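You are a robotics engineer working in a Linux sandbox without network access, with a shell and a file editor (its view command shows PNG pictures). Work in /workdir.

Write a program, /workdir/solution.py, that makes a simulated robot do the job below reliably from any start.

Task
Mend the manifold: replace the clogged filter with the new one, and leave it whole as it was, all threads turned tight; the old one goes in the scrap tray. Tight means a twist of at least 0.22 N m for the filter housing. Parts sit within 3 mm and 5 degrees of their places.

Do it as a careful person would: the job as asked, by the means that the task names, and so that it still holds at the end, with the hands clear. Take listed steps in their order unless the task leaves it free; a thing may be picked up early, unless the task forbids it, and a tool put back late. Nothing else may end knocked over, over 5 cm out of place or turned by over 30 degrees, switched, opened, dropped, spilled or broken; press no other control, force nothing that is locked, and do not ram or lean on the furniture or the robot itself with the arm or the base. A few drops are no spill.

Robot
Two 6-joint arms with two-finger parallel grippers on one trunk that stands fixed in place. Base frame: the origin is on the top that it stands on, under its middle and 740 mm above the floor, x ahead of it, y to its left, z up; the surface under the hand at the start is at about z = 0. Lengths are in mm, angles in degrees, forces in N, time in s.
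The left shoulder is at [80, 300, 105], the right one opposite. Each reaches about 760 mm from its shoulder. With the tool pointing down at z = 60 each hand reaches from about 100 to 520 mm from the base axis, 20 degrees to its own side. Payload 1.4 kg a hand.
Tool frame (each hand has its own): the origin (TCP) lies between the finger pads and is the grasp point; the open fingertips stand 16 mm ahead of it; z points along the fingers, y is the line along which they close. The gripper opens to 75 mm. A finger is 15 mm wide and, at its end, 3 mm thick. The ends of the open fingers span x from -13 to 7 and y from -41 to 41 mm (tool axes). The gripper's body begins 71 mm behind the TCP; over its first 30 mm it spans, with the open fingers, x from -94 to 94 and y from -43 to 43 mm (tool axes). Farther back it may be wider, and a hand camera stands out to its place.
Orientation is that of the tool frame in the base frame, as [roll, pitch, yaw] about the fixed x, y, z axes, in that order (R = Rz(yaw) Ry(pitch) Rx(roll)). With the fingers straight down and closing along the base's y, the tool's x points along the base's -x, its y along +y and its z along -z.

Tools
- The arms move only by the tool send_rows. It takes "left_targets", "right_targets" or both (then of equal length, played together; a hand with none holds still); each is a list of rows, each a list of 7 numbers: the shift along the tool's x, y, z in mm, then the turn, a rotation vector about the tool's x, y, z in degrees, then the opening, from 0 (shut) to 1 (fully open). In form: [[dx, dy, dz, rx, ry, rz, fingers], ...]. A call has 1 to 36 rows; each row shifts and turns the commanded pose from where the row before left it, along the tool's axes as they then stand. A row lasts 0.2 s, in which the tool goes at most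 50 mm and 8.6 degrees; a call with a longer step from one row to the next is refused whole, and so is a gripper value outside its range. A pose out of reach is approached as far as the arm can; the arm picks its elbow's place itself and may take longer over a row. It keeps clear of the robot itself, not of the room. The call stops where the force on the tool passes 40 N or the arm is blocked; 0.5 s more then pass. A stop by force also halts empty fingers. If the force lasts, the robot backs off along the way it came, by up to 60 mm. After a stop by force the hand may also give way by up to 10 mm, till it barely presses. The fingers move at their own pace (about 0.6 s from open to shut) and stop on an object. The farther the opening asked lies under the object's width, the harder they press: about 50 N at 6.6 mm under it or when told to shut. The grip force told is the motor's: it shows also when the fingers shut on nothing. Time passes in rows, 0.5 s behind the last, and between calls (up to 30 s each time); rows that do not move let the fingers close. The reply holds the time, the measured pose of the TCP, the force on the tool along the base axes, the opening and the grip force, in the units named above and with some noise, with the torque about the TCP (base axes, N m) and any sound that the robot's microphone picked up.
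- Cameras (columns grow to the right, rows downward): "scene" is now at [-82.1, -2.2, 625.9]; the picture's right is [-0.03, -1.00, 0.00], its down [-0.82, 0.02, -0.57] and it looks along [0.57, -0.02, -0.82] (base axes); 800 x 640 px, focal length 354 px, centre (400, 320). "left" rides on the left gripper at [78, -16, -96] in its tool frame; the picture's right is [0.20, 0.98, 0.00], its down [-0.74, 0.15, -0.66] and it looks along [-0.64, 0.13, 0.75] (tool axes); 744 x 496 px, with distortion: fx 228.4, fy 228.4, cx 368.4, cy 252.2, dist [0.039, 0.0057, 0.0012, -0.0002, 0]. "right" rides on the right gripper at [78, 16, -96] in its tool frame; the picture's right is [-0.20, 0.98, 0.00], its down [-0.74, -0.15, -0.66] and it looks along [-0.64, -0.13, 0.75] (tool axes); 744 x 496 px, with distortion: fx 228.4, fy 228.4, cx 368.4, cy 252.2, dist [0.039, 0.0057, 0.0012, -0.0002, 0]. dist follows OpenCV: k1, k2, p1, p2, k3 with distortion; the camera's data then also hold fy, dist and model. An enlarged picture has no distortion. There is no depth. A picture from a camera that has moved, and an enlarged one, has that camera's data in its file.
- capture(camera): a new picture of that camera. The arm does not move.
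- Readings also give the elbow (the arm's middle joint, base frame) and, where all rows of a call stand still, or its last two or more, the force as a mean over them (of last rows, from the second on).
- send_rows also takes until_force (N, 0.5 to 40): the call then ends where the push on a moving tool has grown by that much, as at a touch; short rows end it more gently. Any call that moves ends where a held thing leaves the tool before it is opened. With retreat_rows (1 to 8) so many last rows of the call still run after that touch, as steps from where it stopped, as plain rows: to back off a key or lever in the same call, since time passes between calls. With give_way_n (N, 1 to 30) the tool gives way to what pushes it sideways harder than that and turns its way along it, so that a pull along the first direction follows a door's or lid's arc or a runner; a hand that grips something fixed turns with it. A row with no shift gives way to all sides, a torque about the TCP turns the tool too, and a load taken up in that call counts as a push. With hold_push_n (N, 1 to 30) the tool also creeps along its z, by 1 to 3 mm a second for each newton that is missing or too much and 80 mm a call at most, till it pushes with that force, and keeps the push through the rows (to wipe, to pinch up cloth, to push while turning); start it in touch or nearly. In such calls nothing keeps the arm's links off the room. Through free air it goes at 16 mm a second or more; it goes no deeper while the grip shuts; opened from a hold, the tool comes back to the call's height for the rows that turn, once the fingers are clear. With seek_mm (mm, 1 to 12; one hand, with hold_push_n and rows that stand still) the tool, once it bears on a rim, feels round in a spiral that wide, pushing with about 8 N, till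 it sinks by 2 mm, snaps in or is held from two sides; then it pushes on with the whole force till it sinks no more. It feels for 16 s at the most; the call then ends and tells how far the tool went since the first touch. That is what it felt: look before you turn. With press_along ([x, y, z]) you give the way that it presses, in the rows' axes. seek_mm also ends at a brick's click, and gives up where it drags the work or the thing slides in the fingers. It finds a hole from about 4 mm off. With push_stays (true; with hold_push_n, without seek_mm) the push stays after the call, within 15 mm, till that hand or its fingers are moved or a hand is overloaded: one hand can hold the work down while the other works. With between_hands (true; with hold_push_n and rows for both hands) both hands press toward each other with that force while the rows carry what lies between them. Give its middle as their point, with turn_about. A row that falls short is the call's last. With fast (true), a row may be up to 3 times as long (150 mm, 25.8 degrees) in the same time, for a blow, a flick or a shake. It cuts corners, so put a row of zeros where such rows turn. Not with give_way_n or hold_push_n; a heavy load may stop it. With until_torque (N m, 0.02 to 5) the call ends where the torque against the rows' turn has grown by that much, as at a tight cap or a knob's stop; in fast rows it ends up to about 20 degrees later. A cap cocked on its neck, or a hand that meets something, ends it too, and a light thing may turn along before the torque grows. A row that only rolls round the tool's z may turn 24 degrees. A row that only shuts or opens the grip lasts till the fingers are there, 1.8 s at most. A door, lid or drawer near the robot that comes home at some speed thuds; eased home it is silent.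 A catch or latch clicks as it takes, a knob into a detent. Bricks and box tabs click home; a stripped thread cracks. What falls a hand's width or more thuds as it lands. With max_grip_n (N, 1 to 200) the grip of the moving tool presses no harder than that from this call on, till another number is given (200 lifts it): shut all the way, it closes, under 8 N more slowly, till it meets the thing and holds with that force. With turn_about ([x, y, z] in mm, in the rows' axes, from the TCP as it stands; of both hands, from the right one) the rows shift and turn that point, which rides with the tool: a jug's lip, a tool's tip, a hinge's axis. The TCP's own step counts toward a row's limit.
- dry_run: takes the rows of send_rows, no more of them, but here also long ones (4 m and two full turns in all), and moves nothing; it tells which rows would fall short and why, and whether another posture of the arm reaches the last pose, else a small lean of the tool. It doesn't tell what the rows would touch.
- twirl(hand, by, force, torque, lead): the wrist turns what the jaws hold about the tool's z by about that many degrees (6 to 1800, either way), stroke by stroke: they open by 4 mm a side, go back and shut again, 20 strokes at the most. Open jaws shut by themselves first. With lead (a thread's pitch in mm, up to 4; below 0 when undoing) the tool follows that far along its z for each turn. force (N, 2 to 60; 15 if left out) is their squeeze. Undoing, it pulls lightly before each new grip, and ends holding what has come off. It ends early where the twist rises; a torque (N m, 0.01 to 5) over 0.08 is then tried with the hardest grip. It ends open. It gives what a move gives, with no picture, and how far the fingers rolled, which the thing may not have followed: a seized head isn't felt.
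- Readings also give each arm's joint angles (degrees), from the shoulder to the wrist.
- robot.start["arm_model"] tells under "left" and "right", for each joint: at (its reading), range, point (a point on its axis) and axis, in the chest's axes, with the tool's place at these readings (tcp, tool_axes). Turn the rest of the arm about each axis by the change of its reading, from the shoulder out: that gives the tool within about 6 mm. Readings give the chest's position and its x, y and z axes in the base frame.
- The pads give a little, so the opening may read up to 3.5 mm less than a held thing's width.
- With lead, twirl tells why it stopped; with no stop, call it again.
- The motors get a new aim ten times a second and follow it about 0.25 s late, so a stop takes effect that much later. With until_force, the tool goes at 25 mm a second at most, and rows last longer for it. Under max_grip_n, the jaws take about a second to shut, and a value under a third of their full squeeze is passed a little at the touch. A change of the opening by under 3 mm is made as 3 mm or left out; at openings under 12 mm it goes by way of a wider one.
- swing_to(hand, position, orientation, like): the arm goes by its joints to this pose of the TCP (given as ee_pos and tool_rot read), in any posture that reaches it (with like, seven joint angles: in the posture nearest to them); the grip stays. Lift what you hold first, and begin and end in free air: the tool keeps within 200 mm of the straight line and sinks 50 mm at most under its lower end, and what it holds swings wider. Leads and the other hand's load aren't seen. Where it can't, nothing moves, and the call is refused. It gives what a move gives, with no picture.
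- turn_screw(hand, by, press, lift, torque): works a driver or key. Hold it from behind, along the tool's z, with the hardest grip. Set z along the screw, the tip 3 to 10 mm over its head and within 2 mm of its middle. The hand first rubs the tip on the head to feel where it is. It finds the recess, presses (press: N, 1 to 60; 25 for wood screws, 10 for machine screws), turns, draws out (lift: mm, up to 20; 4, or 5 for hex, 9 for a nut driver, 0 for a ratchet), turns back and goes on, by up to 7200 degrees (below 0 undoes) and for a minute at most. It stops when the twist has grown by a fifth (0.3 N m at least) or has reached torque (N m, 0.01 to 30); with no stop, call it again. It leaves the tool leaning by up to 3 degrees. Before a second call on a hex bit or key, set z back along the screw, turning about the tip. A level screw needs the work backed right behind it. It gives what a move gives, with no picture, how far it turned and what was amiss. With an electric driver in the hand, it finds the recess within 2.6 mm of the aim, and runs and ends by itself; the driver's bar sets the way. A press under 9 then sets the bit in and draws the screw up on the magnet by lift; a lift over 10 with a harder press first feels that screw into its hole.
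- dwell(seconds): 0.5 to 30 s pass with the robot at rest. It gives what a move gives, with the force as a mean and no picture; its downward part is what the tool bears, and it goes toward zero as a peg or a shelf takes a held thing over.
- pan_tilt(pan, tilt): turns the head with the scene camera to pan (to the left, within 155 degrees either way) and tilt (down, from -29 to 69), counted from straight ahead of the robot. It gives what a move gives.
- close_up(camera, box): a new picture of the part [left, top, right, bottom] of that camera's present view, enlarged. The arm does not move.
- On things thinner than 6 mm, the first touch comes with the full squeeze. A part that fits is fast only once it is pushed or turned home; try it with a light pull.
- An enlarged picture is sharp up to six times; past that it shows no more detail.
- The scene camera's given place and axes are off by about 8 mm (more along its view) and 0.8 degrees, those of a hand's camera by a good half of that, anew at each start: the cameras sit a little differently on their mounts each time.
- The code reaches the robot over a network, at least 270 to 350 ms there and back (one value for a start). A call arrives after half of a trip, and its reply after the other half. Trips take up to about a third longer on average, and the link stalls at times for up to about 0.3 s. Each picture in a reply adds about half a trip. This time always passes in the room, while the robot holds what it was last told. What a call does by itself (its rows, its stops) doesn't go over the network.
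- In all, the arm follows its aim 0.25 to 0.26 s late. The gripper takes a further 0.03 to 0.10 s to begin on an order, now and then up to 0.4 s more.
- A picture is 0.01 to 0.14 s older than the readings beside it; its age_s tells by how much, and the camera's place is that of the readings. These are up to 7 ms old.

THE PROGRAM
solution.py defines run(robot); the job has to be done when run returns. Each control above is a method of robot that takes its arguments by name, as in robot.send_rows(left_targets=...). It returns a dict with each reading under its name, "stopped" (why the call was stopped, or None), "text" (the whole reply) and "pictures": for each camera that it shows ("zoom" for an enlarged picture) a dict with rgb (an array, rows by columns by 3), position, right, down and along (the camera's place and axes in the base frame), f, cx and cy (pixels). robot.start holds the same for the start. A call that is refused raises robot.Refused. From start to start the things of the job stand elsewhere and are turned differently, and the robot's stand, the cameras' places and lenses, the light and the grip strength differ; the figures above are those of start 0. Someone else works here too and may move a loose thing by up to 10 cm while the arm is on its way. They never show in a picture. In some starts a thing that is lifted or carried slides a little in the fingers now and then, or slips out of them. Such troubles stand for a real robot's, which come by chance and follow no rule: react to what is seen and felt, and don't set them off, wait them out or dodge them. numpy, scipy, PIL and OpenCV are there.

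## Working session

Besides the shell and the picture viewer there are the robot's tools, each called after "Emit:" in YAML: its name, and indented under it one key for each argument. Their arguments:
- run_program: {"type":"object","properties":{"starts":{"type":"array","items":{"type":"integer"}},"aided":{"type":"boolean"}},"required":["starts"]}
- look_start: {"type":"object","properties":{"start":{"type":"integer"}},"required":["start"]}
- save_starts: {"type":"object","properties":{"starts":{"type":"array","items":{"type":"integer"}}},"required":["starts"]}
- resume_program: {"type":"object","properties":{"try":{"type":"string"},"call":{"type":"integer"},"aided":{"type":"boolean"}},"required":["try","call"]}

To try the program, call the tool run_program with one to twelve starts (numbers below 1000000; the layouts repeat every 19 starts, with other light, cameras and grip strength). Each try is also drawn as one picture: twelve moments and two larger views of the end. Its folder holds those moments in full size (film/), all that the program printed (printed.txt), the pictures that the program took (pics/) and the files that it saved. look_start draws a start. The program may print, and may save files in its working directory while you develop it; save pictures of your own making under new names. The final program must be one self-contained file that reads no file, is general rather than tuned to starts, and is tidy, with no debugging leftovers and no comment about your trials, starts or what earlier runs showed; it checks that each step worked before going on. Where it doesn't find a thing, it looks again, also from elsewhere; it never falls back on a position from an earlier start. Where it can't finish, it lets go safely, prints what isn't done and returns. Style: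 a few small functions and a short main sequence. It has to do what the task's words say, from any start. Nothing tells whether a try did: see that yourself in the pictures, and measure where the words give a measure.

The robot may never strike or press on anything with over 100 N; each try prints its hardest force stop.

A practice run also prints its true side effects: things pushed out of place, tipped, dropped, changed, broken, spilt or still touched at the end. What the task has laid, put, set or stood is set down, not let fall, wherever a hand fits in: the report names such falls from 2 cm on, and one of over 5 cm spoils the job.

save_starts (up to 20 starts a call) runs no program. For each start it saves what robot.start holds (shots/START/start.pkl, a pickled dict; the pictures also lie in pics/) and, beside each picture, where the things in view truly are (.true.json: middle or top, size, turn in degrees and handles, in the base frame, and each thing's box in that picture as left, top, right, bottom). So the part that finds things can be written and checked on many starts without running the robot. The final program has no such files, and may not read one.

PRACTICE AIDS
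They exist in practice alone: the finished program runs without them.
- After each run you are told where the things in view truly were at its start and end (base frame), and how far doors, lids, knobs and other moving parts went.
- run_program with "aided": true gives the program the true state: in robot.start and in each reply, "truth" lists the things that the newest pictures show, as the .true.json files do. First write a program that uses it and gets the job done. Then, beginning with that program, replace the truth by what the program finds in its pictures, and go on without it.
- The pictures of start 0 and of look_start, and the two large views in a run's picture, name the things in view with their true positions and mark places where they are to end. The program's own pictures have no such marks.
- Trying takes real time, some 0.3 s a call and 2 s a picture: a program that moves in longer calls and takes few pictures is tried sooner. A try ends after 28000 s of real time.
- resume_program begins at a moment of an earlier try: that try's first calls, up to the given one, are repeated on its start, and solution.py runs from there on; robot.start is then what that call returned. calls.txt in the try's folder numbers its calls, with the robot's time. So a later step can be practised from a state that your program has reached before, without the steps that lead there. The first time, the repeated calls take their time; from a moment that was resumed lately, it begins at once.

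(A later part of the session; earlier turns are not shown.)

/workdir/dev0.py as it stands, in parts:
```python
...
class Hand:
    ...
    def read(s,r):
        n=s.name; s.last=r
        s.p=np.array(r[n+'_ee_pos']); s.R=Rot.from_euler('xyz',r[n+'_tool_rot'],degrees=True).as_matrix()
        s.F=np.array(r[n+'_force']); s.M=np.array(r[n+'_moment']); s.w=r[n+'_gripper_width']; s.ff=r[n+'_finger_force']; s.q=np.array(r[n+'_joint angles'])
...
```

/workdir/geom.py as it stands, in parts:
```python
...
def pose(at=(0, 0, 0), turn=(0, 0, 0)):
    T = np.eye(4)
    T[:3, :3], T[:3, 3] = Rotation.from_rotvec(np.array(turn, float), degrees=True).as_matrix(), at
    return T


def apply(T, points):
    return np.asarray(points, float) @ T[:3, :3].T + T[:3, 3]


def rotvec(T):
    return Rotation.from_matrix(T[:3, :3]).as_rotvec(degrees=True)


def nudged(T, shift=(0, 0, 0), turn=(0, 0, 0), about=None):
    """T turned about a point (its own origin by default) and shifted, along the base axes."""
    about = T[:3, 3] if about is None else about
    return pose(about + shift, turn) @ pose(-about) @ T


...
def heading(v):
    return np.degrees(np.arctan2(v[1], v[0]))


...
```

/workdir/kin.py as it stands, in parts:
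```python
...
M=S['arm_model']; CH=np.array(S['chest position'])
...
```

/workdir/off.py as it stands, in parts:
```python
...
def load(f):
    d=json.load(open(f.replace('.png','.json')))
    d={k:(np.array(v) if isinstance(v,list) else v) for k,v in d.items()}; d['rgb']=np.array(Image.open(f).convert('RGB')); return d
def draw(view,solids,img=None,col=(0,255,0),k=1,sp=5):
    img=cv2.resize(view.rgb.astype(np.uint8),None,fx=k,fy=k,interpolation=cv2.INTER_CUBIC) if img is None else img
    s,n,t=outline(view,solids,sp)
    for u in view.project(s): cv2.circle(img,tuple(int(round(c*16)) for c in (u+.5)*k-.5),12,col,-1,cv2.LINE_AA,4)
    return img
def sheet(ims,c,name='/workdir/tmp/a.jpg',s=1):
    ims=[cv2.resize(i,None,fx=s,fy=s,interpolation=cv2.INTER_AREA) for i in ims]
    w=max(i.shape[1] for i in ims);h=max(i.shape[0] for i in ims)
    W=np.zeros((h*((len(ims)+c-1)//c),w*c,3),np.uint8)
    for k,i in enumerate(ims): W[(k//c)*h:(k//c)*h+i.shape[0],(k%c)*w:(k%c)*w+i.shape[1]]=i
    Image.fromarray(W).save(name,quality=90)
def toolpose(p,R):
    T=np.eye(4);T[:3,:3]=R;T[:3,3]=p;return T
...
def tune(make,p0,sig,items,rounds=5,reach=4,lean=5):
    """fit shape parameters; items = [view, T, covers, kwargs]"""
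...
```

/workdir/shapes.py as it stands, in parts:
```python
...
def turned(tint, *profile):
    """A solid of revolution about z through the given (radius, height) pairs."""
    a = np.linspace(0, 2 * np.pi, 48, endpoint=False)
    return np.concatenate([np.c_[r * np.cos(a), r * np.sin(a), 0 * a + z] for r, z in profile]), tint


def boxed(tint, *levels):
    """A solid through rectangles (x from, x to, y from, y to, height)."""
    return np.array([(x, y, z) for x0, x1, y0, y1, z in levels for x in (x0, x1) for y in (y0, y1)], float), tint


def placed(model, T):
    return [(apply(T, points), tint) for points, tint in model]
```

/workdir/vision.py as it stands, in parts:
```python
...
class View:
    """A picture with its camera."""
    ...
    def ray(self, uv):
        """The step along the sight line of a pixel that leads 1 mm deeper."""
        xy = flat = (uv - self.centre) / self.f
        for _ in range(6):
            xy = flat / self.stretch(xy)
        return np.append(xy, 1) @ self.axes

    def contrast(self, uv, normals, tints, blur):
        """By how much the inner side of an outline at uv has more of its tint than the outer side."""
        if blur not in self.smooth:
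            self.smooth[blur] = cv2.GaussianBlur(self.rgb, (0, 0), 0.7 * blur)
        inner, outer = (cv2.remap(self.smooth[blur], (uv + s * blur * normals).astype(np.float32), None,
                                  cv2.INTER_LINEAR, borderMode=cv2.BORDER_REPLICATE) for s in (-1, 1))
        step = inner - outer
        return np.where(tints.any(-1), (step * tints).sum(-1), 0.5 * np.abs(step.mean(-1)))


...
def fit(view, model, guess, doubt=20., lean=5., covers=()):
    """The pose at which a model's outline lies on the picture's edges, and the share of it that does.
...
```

View /workdir/tmp/a.jpg

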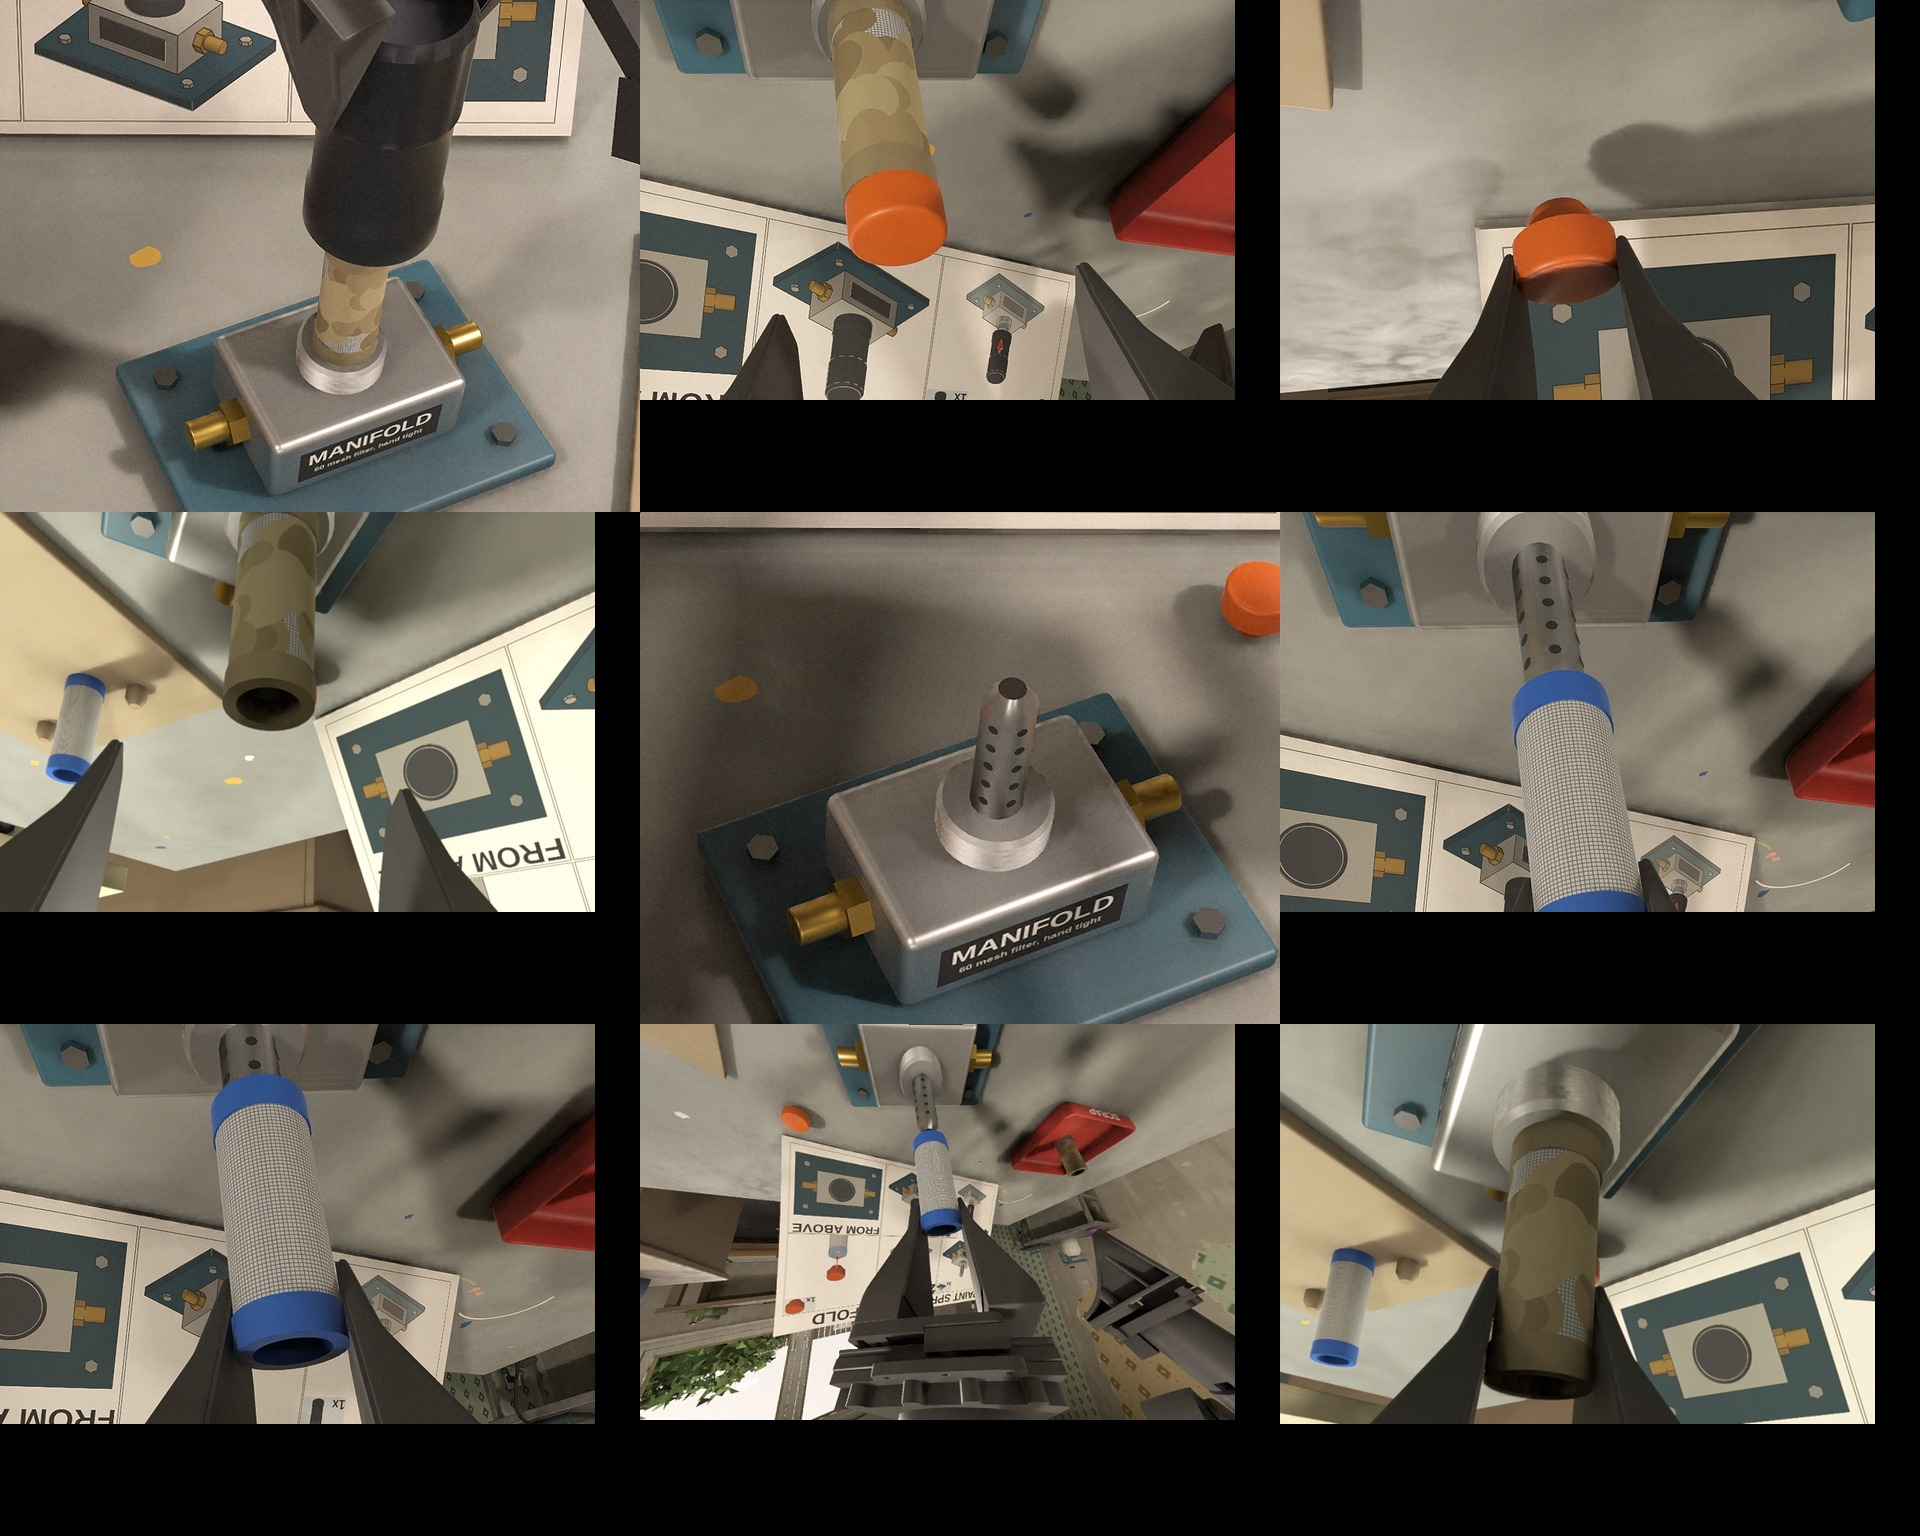

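```bash
cd /workdir && cat > models.py <<'E'

def fingers(width):
    """The two fingertips, and the rest of the fingers as covers, in the tool's frame."""
    return [solid for y, k in ((-width / 2, -1), (width / 2, 1)) for solid in (
        boxed(DARK, (-7, 4, y, y + 2.9 * k, 16), (-24.5, 4.3, y, y + 6.3 * k, -4)),
        boxed(None, (-25, 5, y - 0.5 * k, y + 7 * k, -2), (-25, 20, y, y + 30 * k, -60)))]


def cover(model):
    return [(points, None) for points, _ in model]


BRASS = [turned(YELLOW, (9.5, 45), (9.5, 53.4)), turned(YELLOW, (6.2, 53.4), (6.2, 69.1))]
BODY = [boxed(BLUE, (-79.8, 79.8, -59.3, 59.3, 1), (-79.8, 79.8, -59.3, 59.3, 11.7)),
        boxed(METAL, (-44.5, 44.5, -30.8, 30.8, 11.7), (-44.5, 44.5, -30.8, 30.8, 50.2)),
        *placed(BRASS, pose((0, 0, 31), (0, 90, 0))), *placed(BRASS, pose((0, 0, 31), (0, -90, 0))),
        *placed([turned(YELLOW, (4.4, 11.7), (4.4, 17))], pose((62.6, 42.4, 0))),
        *placed([turned(YELLOW, (4.4, 11.7), (4.4, 17))], pose((-62.6, 42.4, 0))),
        *placed([turned(YELLOW, (4.4, 11.7), (4.4, 17))], pose((62.6, -42.4, 0))),
        *placed([turned(YELLOW, (4.4, 11.7), (4.4, 17))], pose((-62.6, -42.4, 0)))]
E
cat > t5.py <<'E'
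from off import *
G=pose((327,-41,0),(0,0,-66))
def post(p):
    rb,zb0,zb,rp,zc,rt,zt=p
    return BODY+[turned(METAL,(rb,zb0),(rb,zb)),turned(METAL,(rp,zb),(rp,zc),(rt,zt))]
p0=[18,51,66,8.5,112,4.5,121]
items=[]
for f in ('010/198_zoom','010/216_right','010/218_right','010/220_zoom','010/199_left'):
    v=View(load(f'data/{f}.png')); T,q=fit(v,post(p0),G,doubt=20); print(f,q,apply(inv(G)@T,[0,0,100]),rotvec(T@inv(G)))
    if q>.3: items.append([v,T,[],{}])
p=tune(post,p0,[2,1,.5,2,3,2,.5],items)
ims=[draw(it[0],placed(post(p),it[1])) for it in items[:3]]
def stack(p,st=1):
    r,h,rm,c,c2,ht=p
    m=BODY+[turned(METAL,(18,51),(18,66)),turned(YELLOW,(r,66),(r,66+h)),turned(YELLOW,(rm,66+h),(rm,136-h)),turned(YELLOW,(r,136-h),(r,136))]
    return m+[turned(RED,(r-c,136),(r,136+c),(r,ht-c2),(r-c2,ht))]*st
p0=[13.5,9,12.7,1,1.5,148]
items=[]
for f,st in (('006/158_zoom',1),('006/157_right',1),('006/155_zoom',1),('006/153_zoom',1),('010/188_zoom',0),('010/187_left',0),('010/192_zoom',0),('010/182_zoom',0)):
    v=View(load(f'data/{f}.png')); T,q=fit(v,stack(p0,st),G,doubt=20); print(f,q,apply(inv(G)@T,[0,0,100]),rotvec(T@inv(G)))
    if q>.3: items.append([v,T,[],dict(st=st)])
p=tune(stack,p0,[.3,2,1,1,1,1],items)
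ims+=[draw(it[0],placed(stack(p,**it[3]),it[1])) for it in items[:6]]
sheet([i[:560,:744] for i in ims],3,s=.85)
E
python3 t5.py
```

```text
010/198_zoom 0.5459203934532961 [  8.09 -13.2  101.45] [0.09 0.56 1.25]
010/216_right 0.7005494393800373 [ -4.25   4.81 104.  ] [-0.66 -2.23  4.87]
010/218_right 0.6813000190704834 [ -3.96   4.51 104.  ] [-0.7  -2.24  4.98]
010/220_zoom 0.5778600278489991 [ -4.48   5.24 104.43] [-0.84 -1.7   4.82]
010/199_left 0.37653247865494477 [ 12.36  10.2  103.3 ] [-1.66 -0.19  2.25]
0 [ 18.41  50.53  65.52   8.55 112.27   4.22 121.  ] rms 0.449
1 [ 18.59  50.61  65.34   8.58 112.29   4.   120.98] rms 0.421
2 [ 18.65  50.68  65.31   8.59 112.01   3.91 121.01] rms 0.4
3 [ 18.67  50.71  65.33   8.59 112.01   3.88 120.98] rms 0.396
4 [ 18.68  50.73  65.35   8.59 111.96   3.88 120.97] rms 0.397
006/158_zoom 0.5951514238085027 [ -2.36   4.38 103.94] [-0.33 -2.49  4.56]
006/157_right 0.7513249951217008 [ -2.6    4.85 104.18] [-0.25 -2.75  4.63]
006/155_zoom 0.657142247835055 [  7.63 -14.03  99.96] [-0.08 -0.85  0.93]
006/153_zoom 0.5907949299403046 [  8.5  -13.49 100.69] [0.27 0.15 1.37]
010/188_zoom 0.4968486053932358 [  7.83  -3.15 104.39] [-2.55  1.24  1.96]
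010/187_left 0.5202761564229472 [  8.1   -2.66 105.96] [-2.03  2.02  2.34]
010/192_zoom 0.43022563829975613 [  6.35  -1.34 105.21] [-2.38  1.87  2.37]
010/182_zoom 0.0 [  0.   0. 100.] [ 0.  0. -0.]
0 [ 13.44   9.33  12.76   0.47   1.4  148.34] rms 0.522
1 [ 13.42   9.52  12.8    0.29   1.11 148.24] rms 0.505
2 [ 13.42   9.66  12.82   0.22   1.02 148.17] rms 0.5
3 [ 13.41   9.75  12.83   0.2    1.01 148.16] rms 0.501
4 [ 13.42   9.83  12.85   0.19   1.   148.15] rms 0.498
```

View /workdir/tmp/a.jpg

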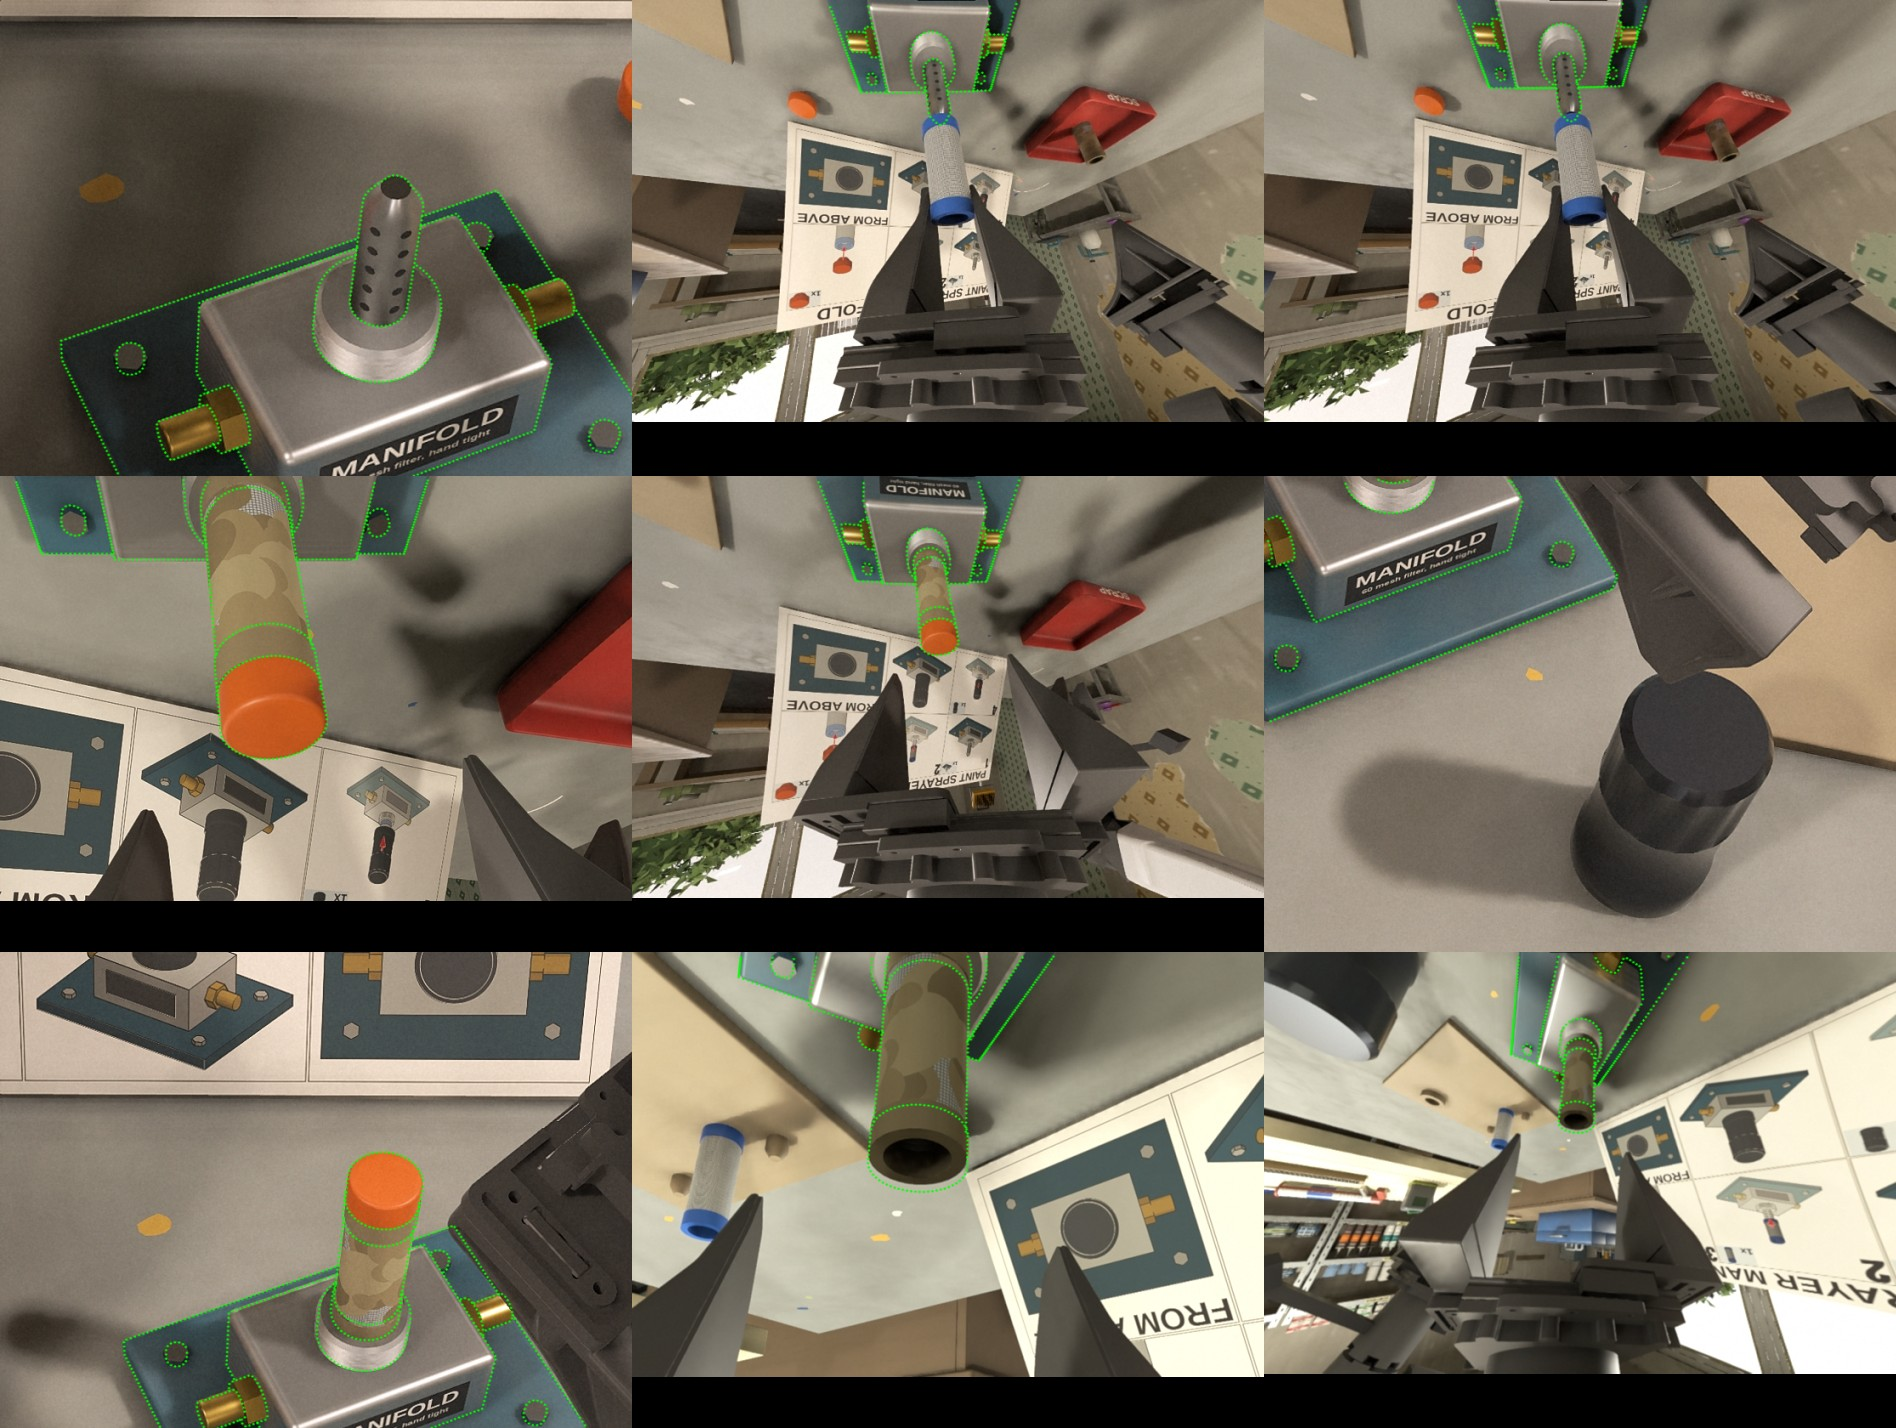

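```bash
cd /workdir && python3 - <<'E'
s=open('vision.py').read()
s=s.replace('''        step = inner - outer
        return np.where(tints.any(-1), (step * tints).sum(-1), 0.5 * np.abs(step.mean(-1)))
''','''        hue = (np.log((inner + 10) / (outer + 10)) * tints).sum(-1)
        return 0.6 * norm(inner - outer, axis=-1) * np.where(tints.any(-1), np.tanh(hue / 0.15), 0.5)
''')
open('vision.py','w').write(s)
E
cat > t6.py <<'E'
from off import *
exec(open('t5.py').read().split('items=[]')[0])
def stack(p,st=1):
    r,h,rm,c,c2,ht=p
    m=BODY+[turned(METAL,(18.7,50.7),(18.7,65.4)),turned(YELLOW,(r,66),(r,66+h)),turned(YELLOW,(rm,66+h),(rm,136-h)),turned(YELLOW,(r,136-h),(r,136))]
    return m+[turned(RED,(r-c,136),(r,136+c),(r,ht-c2),(r-c2,ht))]*st
p0=[13.5,9.8,12.85,.3,1,148]
ims=[]
for f,st in (('006/158_zoom',1),('006/157_right',1),('010/188_zoom',0),('010/187_left',0),('010/192_zoom',0)):
    v=View(load(f'data/{f}.png')); T,q=fit(v,stack(p0,st),G,doubt=20); print(f,q,apply(inv(G)@T,[0,0,100]),rotvec(T@inv(G)))
    if 'zoom' in f: ims.append(draw(v,placed(stack(p0,st),T)))
def new(p):
    r,h,rm,H=p
    return [turned(BLUE,(r,0),(r,h)),turned(METAL,(rm,h),(rm,H-h)),turned(BLUE,(r,H-h),(r,H))]
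p0=[13.5,9.8,12.85,70]; items=[]
for s in (0,5,7,14,17):
    L=pickle.load(open(f'data/s{s}.pkl','rb')); tr={t['name']:t for t in L[0]['truth']}['new filter']; F=pose(np.array(tr['centre'])-[0,0,35])
    for x in L:
        if x['tag'] in('f_hi','f_z'):
            v=View(x['pic']); cov=placed(cover(fingers(x['w'])),toolpose(x['p'],x['R'])); T,q=fit(v,new(p0),F,doubt=30,covers=cov)
            print(s,x['tag'],round(q,2),apply(T,[0,0,60])-apply(F,[0,0,60]),T[:3,2]*57.3)
            if x['tag']=='f_z': items.append([v,T,cov,{}])
p=tune(new,p0,[.1,2,1,.1],items)
ims+=[draw(it[0],placed(new(p),it[1])+it[2]) for it in items[:3]]
def stop(p):
    rs0,zs,rs,c,c2=p
    return [turned(RED,(rs0,0),(rs,zs),(rs,9)),turned(RED,(13.5-c,9),(13.5,9+c),(13.5,21-c2),(13.5-c2,21))]
p0=[6,3,8.5,.5,1]; items=[]
for f in ('010/176_zoom','009/174_zoom','008/174_zoom','010/179_zoom'):
    v=View(load(f'data/{f}.png')); m=(v.rgb[...,0]>1.8*v.rgb[...,1])&(v.rgb[...,1]>1.3*v.rgb[...,2])&(v.rgb[...,0]>120); 
    n,lab,st,cen=cv2.connectedComponentsWithStats(m.astype(np.uint8)); k=1+st[1:,4].argmax(); d=27*v.f/st[k,2]
    F=pose(v.eye+d*v.ray(cen[k])-[0,0,13]); T,q=fit(v,stop(p0),F,doubt=8,lean=8); print(f,q,T[:3,3],T[:3,2]*57.3)
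    items.append([v,T,[],{}])
p=tune(stop,p0,[2,2,1,1,1],items)
ims+=[draw(it[0],placed(stop(p),it[1])+it[2]) for it in items[:3]]
sheet([i[:496,:744] for i in ims],3,s=.85)
E
python3 t6.py; python3 -c "
import kin;print(kin.M['right']['range'],kin.M['right']['at']);print(kin.M['right']['point']);print(kin.M['right']['axis'])"
```

```text
006/158_zoom 0.5468630020045547 [ -2.62   4.69 104.12] [-0.43 -2.45  4.48]
006/157_right 0.7027138605656797 [ -2.71   5.24 104.06] [-0.38 -2.53  4.5 ]
010/188_zoom 0.4569082131022367 [ 10.58  -2.21 101.93] [-2.32  1.43  2.38]
010/187_left 0.5596853960532705 [  9.58  -2.49 103.05] [-2.72  1.76  1.59]
010/192_zoom 0.4595254104345775 [  7.58  -1.57 103.9 ] [-2.55  1.21  1.59]
0 f_hi 0.77 [ 3.35  9.37 -0.76] [-0.03 -3.38 57.2 ]
0 f_z 0.73 [ 2.11  8.29 -0.41] [ 0.37 -3.27 57.21]
5 f_hi 0.58 [ -4.25  -3.72 -10.05] [ 2.82  2.89 57.16]
5 f_z 0.63 [-2.3  -1.57 -6.05] [ 5.9   2.58 56.94]
7 f_hi 0.81 [ 6.54 -0.91 -1.47] [-0.91  3.24 57.2 ]
7 f_z 0.81 [ 4.07  0.98 -0.63] [-0.71  3.27 57.2 ]
14 f_hi 0.77 [-3.63  3.13 13.51] [-2.02 -2.68 57.2 ]
14 f_z 0.52 [-0.5   4.53  9.7 ] [ 0.52 -1.93 57.26]
17 f_hi 0.77 [ 9.35  5.71 -1.08] [ 1.63 -0.92 57.27]
17 f_z 0.73 [ 7.81  6.22 -0.09] [ 1.85 -0.82 57.26]
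0 [13.47  9.17 12.88 70.01] rms 0.475
1 [13.48  9.03 12.91 70.  ] rms 0.386
2 [13.5   9.01 12.94 70.  ] rms 0.4
3 [13.51  9.01 12.95 70.  ] rms 0.405
4 [13.51  9.02 12.96 70.  ] rms 0.405
010/176_zoom 0.5460994584045448 [ 458.69 -142.63   30.21] [-2.46  1.97 57.21]
009/174_zoom 0.632282641190333 [323.76 -36.96 164.46] [-2.27  0.73 57.25]
008/174_zoom 0.5772273640758786 [324.71 -35.63 165.28] [-3.45  0.94 57.19]
010/179_zoom 0.574728376108082 [ 458.93 -142.84    3.29] [-4.07  1.61 57.13]
0 [6.77 2.89 8.77 0.44 0.76] rms 0.57
1 [7.05 2.9  8.86 0.28 0.63] rms 0.442
2 [7.14 3.09 8.99 0.17 0.56] rms 0.438
3 [7.16 3.09 9.01 0.14 0.5 ] rms 0.441
4 [7.17 3.04 9.01 0.15 0.49] rms 0.445
[[-148.0, 173.0], [-88.0, 118.0], [0.0, 0.0], [2.0, 175.0], [-88.0, 88.0], [2.0, 178.0], [-118.0, 118.0]] [0.46, 25.59, 0.0, 73.69, 81.41, 89.14, 0.32]
[[60.0, -300.0, -40.9], [80.0, -299.8, 0.0], [80.0, -299.8, 0.0], [194.0, -298.9, 238.1], [445.5, -296.9, 257.8], [484.1, -296.6, 183.3], [444.2, -296.4, 148.5]]
[[0.0, 0.0, 1.0], [-0.0081, 1.0, 0.0], [0.0, 0.0, 0.0], [-0.0081, 1.0, 0.0], [-0.0081, 1.0, 0.0], [-0.9999, -0.0081, 0.0122], [-0.0123, 0.0149, -0.9998]]
```

View /workdir/tmp/a.jpg

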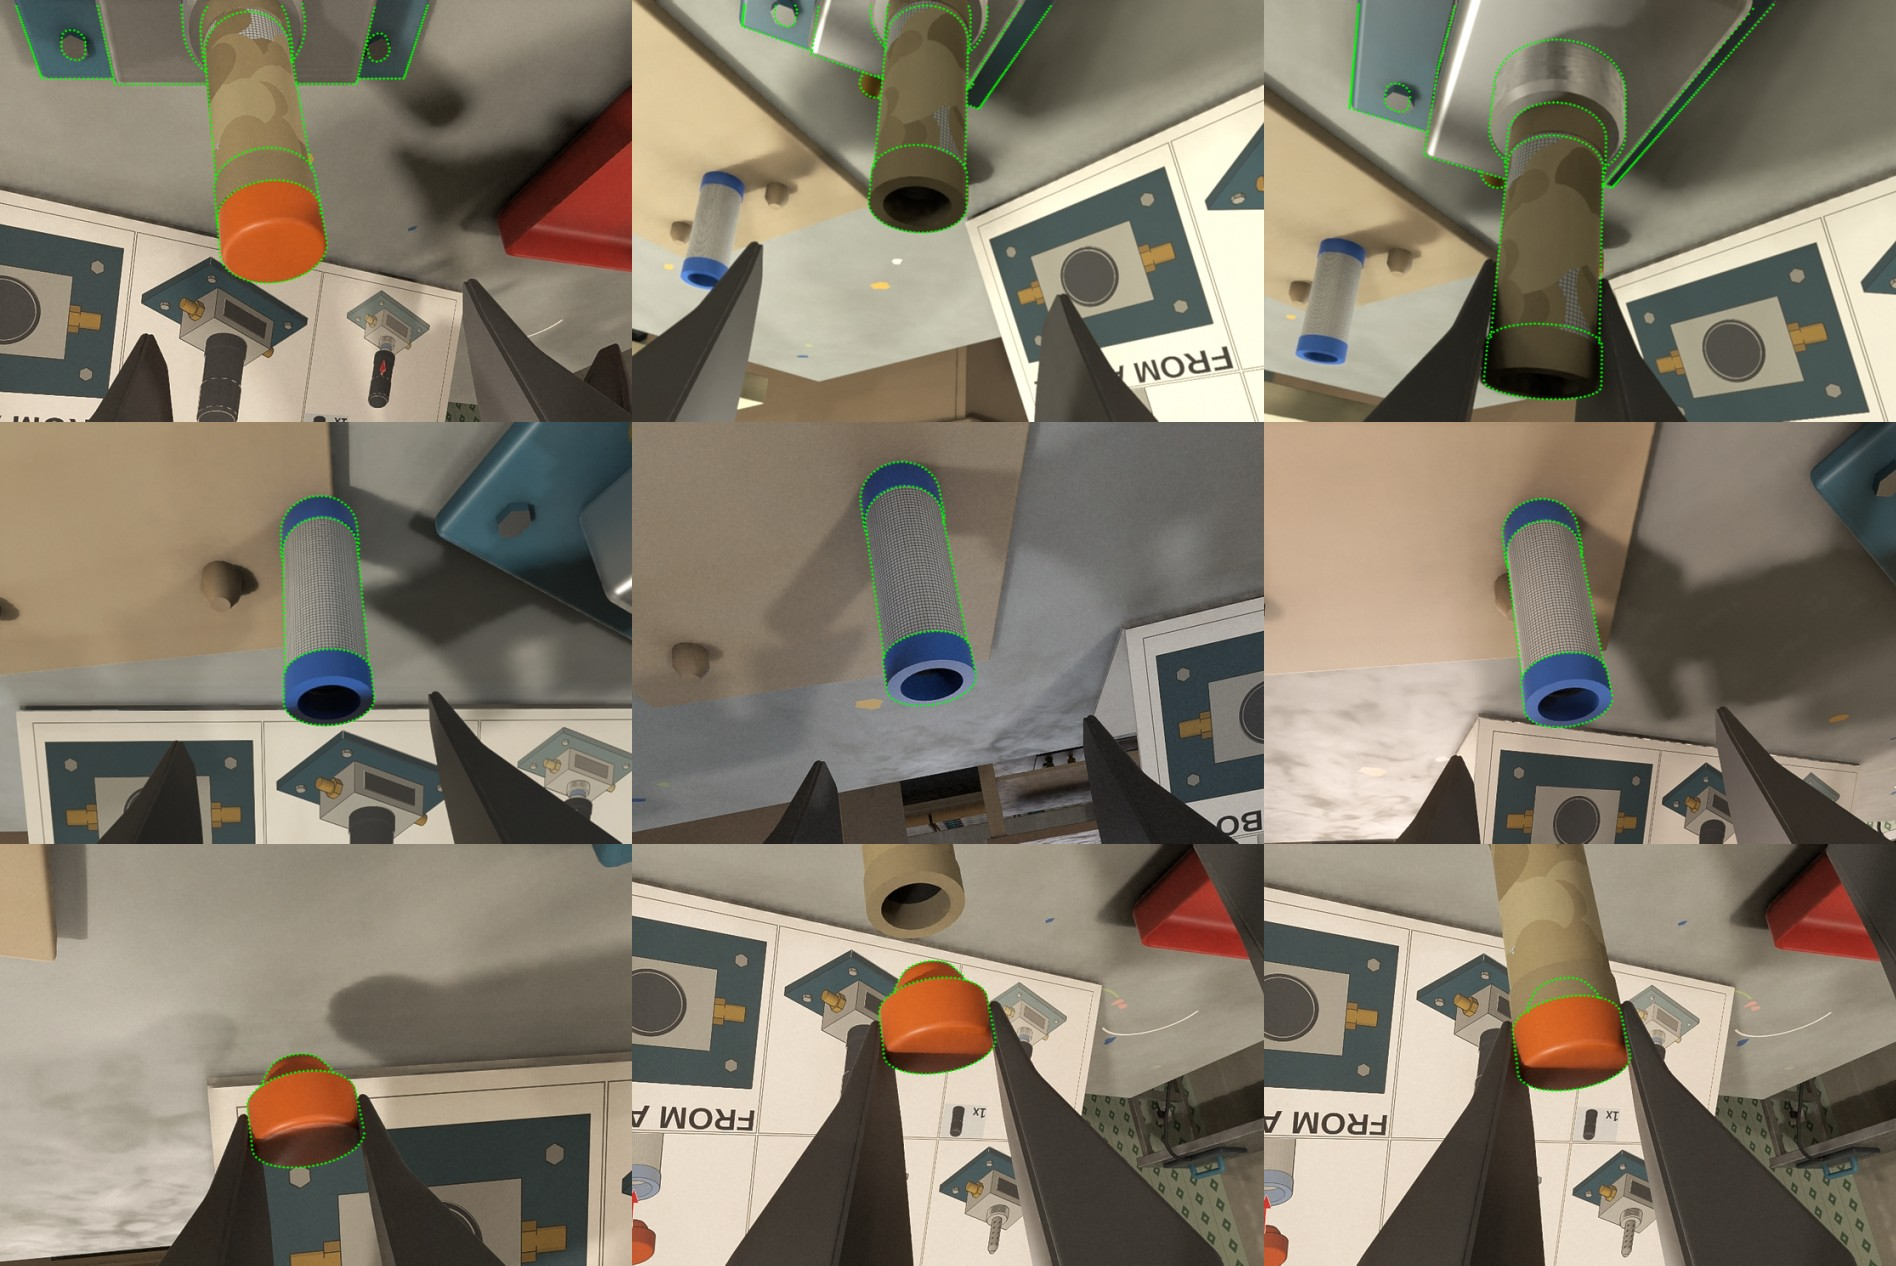

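```bash
cd /workdir
cat > arm.py <<'E'

def tool(azimuth, tilt):
    """The tool pointing down, its fingertips swung out toward azimuth by tilt; the camera is on the other side."""
    return pose(turn=azimuth * UP) @ pose(turn=(0, 180 - tilt, 0))


class Arm:
    """The joints of one arm."""

    def __init__(self, start, side):
        model, moving = start["arm_model"][side], [0, 1, 3, 4, 5, 6]
        self.zero, self.limits, self.axes, self.points = (
            np.array(model[key], float)[moving] for key in ("at", "range", "axis", "point"))
        self.points += start["chest position"]
        self.tool = pose(np.add(model["tcp"], start["chest position"]))
        self.tool[:3, :3] = np.transpose(model["tool_axes"])
        self.base = self.points[0] * [1, 1, 0]

    def margin(self, T):
        """How many degrees the joints stay inside their limits with the tool at T (below 0: out of reach)."""
        turns = np.array([heading(T[:3, 3] - self.base), 0, 0, 0, 0, 0])
        for _ in range(25):
            M, lines = np.eye(4), []
            for axis, point, turn in zip(self.axes, self.points, turns):
                lines.append((M[:3, :3] @ axis, apply(M, point)))
                M = M @ nudged(np.eye(4), turn=turn * axis, about=point)
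            M = M @ self.tool
            gap = np.r_[T[:3, 3] - M[:3, 3], 3 * rotvec(T @ inv(M))]
            if norm(gap) < 1:
                return np.min((self.limits.T - self.zero - turns) * [[-1], [1]])
            rates = np.array([np.r_[np.radians(np.cross(a, M[:3, 3] - p)), 3 * a] for a, p in lines])
            step = np.linalg.solve(rates @ rates.T + 0.05 * np.eye(6), rates @ gap)
            turns += step * min(1, 35 / np.abs(step).max())
        return -90.
E
cat > t7.py <<'E'
from off import *
exec(open('arm.py').read())
import time
A=Arm(pickle.load(open('shots/0/start.pkl','rb')),'right')
t0=time.time();n=0
for tilt_,zs in ((30,(20,130,240)),(15,(20,)),(0,(20,)),(-60,(25,130,200,250))):
  for z in zs:
    print('tilt',tilt_,'z',z,'  daz 0,15,...180')
    for r in (170,250,330,410,480):
        n+=13
        print('   r',r,''.join('%5.0f'%m if m>0 else '    .' for m in [A.margin(pose((60+r,-300,z))@tool(d,tilt_)) for d in range(0,181,15)]))
print((time.time()-t0)/n)
E
python3 t7.py
```

```text
tilt 30 z 20   daz 0,15,...180
   r 170    17   18   20   22   26   28   11    .    .    .    .    .    .
   r 250    29   29   31   35   39   33   16    0    .    .    .    .    .
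   r 330    44   45   47   51   50   36   19    3    .    .    .    .    .
   r 410    64   65   61   54   45   34   21    4    .    .    .    .    .
   r 480    60   59   54   47   36   23    9    .    .    .    .    .    .
tilt 30 z 130   daz 0,15,...180
   r 170    28   27   24   19   13    6    0    .    .    .    .    .    .
   r 250    39   38   35   29   22   14    6    .    .    .    .    .    .
   r 330    43   42   39   33   24   15    5    .    .    .    .    .    .
   r 410    42   41   37   30   21   10    .    .    .    .    .    .    .
   r 480    36   35   30   22   10    .    .    .    .    .    .    .    .
tilt 30 z 240   daz 0,15,...180
   r 170     8    6    3    .    .    .    .    .    .    .    .    .    .
   r 250    15   14   11    5    .    .    .    .    .    .    .    .    .
   r 330    18   17   13    6    .    .    .    .    .    .    .    .    .
   r 410    15   13    8    0    .    .    .    .    .    .    .    .    .
   r 480     .    .    .    .    .    .    .    .    .    .    .    .    .
tilt 15 z 20   daz 0,15,...180
   r 170    28   28   29   29   30   31   28   12    .    .    .    .    .
   r 250    43   43   43   44   44   40   28   12    .    .    .    .    .
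   r 330    50   49   48   45   42   38   28   12    .    .    .    .    .
   r 410    43   43   41   38   35   30   25   12    .    .    .    .    .
   r 480    33   32   30   27   23   18   12    7    .    .    .    .    .
tilt 0 z 20   daz 0,15,...180
   r 170    37   37   37   36   35   33   32   28   13    .    .    .    .
   r 250    36   36   37   37   37   37   37   23    8    .    .    .    .
   r 330    31   31   31   32   33   33   34   21    5    .    .    .    .
   r 410    20   20   21   22   23   25   26   19    4    .    .    .    .
   r 480     .    .    .    .    6    9   13   16    3    .    .    .    .
tilt -60 z 25   daz 0,15,...180
   r 170     .    .    .    1    6   12   19   27   26   15    3    .    .
   r 250     .    .    .    .    .    5   16   31   30   16    .    .    .
   r 330     .    .    .    .    .    .   12   31   28    .    .    .    .
   r 410     .    .    .    .    .    .    2   29   16    .    .    .    .
   r 480     .    .    .    .    .    .    .   26    8    .    .    .    .
tilt -60 z 130   daz 0,15,...180
   r 170     .    .    .    .    .    .    .    .    5    9   10    8    .
   r 250     .    .    .    .    .    .    .    8   23   21    .    .    .
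   r 330     .    .    .    .    .    .    .   13   28    .    .    .    .
   r 410     .    .    .    .    .    .    .   13   16    .    .    .    .
   r 480     .    .    .    .    .    .    .    .    8    .    .    .    .
tilt -60 z 200   daz 0,15,...180
   r 170     .    .    .    .    .    .    .    .    .    .    .    .    .
   r 250     .    .    .    .    .    .    .    .    6   21    .    .    .
   r 330     .    .    .    .    .    .    .    .   23    .    .    .    .
   r 410     .    .    .    .    .    .    .    .   16    .    .    .    .
   r 480     .    .    .    .    .    .    .    .    .    .    .    .    .
tilt -60 z 250   daz 0,15,...180
   r 170     .    .    .    .    .    .    .    .    .    .    .    .    .
   r 250     .    .    .    .    .    .    .    .    .   13    .    .    .
   r 330     .    .    .    .    .    .    .    .   11    .    .    .    .
   r 410     .    .    .    .    .    .    .    .   16    .    .    .    .
   r 480     .    .    .    .    .    .    .    .    8    .    .    .    .
0.0034023769900330112
```

```bash
cd /workdir && python3 -c "
import json
for x in json.load(open('shots/0/pics/000_scene.true.json'))['things']: print(x)
"; python3 - <<'E'
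from PIL import Image
ims=[]
import json
for s in (5,12,14,17):
    t=[x for x in json.load(open(f'/workdir/shots/{s}/pics/000_scene.true.json'))['things'] if x['name']=='scrap tray'][0]
    l,tp,r,b=t['box']; cx,cy=(l+r)//2,(tp+b)//2
    ims.append(Image.open(f'/workdir/shots/{s}/pics/000_scene.png').crop((cx-80,cy-64,cx+80,cy+64)).resize((640,512),Image.BICUBIC))
W=Image.new('RGB',(1280,1024))
for i,m in enumerate(ims): W.paste(m,(i%2*640,i//2*512))
W.save('/workdir/tmp/a.jpg')
E
```

```text
{'name': 'sprayer manifold', 'centre': [260.0, -93.0, 61.0], 'size': [160.0, 120.0, 121.0], 'yaw': -114.0, 'tilt': 0, 'foot_top_z': [0.0, 121.0], 'box': [391, 315, 485, 390]}
{'name': 'new filter', 'centre': [286.0, -231.0, 44.0], 'size': [27.0, 27.0, 70.0], 'yaw': -134.0, 'tilt': 0, 'foot_top_z': [9.0, 79.0], 'box': [498, 312, 520, 342]}
{'name': 'filter housing', 'centre': [260.0, -93.0, 104.0], 'size': [50.0, 48.0, 104.0], 'yaw': -114.0, 'tilt': 0, 'foot_top_z': [52.0, 156.0], 'box': [428, 296, 461, 350]}
{'name': 'scrap tray inside', 'top': [282.0, 189.0, 4.0], 'size': [140.0, 110.0], 'yaw': -62.0}
{'name': 'sprayer leaflet', 'centre': [503.0, -183.0, 133.0], 'size': [420.0, 193.0, 265.0], 'yaw': -88.0, 'tilt': 0, 'foot_top_z': [0.0, 265.0], 'box': [371, 144, 586, 298]}
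{'name': 'sprayer parts board', 'centre': [262.0, -326.0, 12.0], 'size': [190.0, 200.0, 23.0], 'yaw': -80.0, 'tilt': 0, 'foot_top_z': [0.0, 23.0], 'box': [491, 300, 589, 402]}
{'name': 'scrap tray', 'centre': [282.0, 189.0, 15.0], 'size': [150.0, 120.0, 30.0], 'yaw': -62.0, 'tilt': 0, 'foot_top_z': [0.0, 30.0], 'box': [253, 305, 344, 384]}
```

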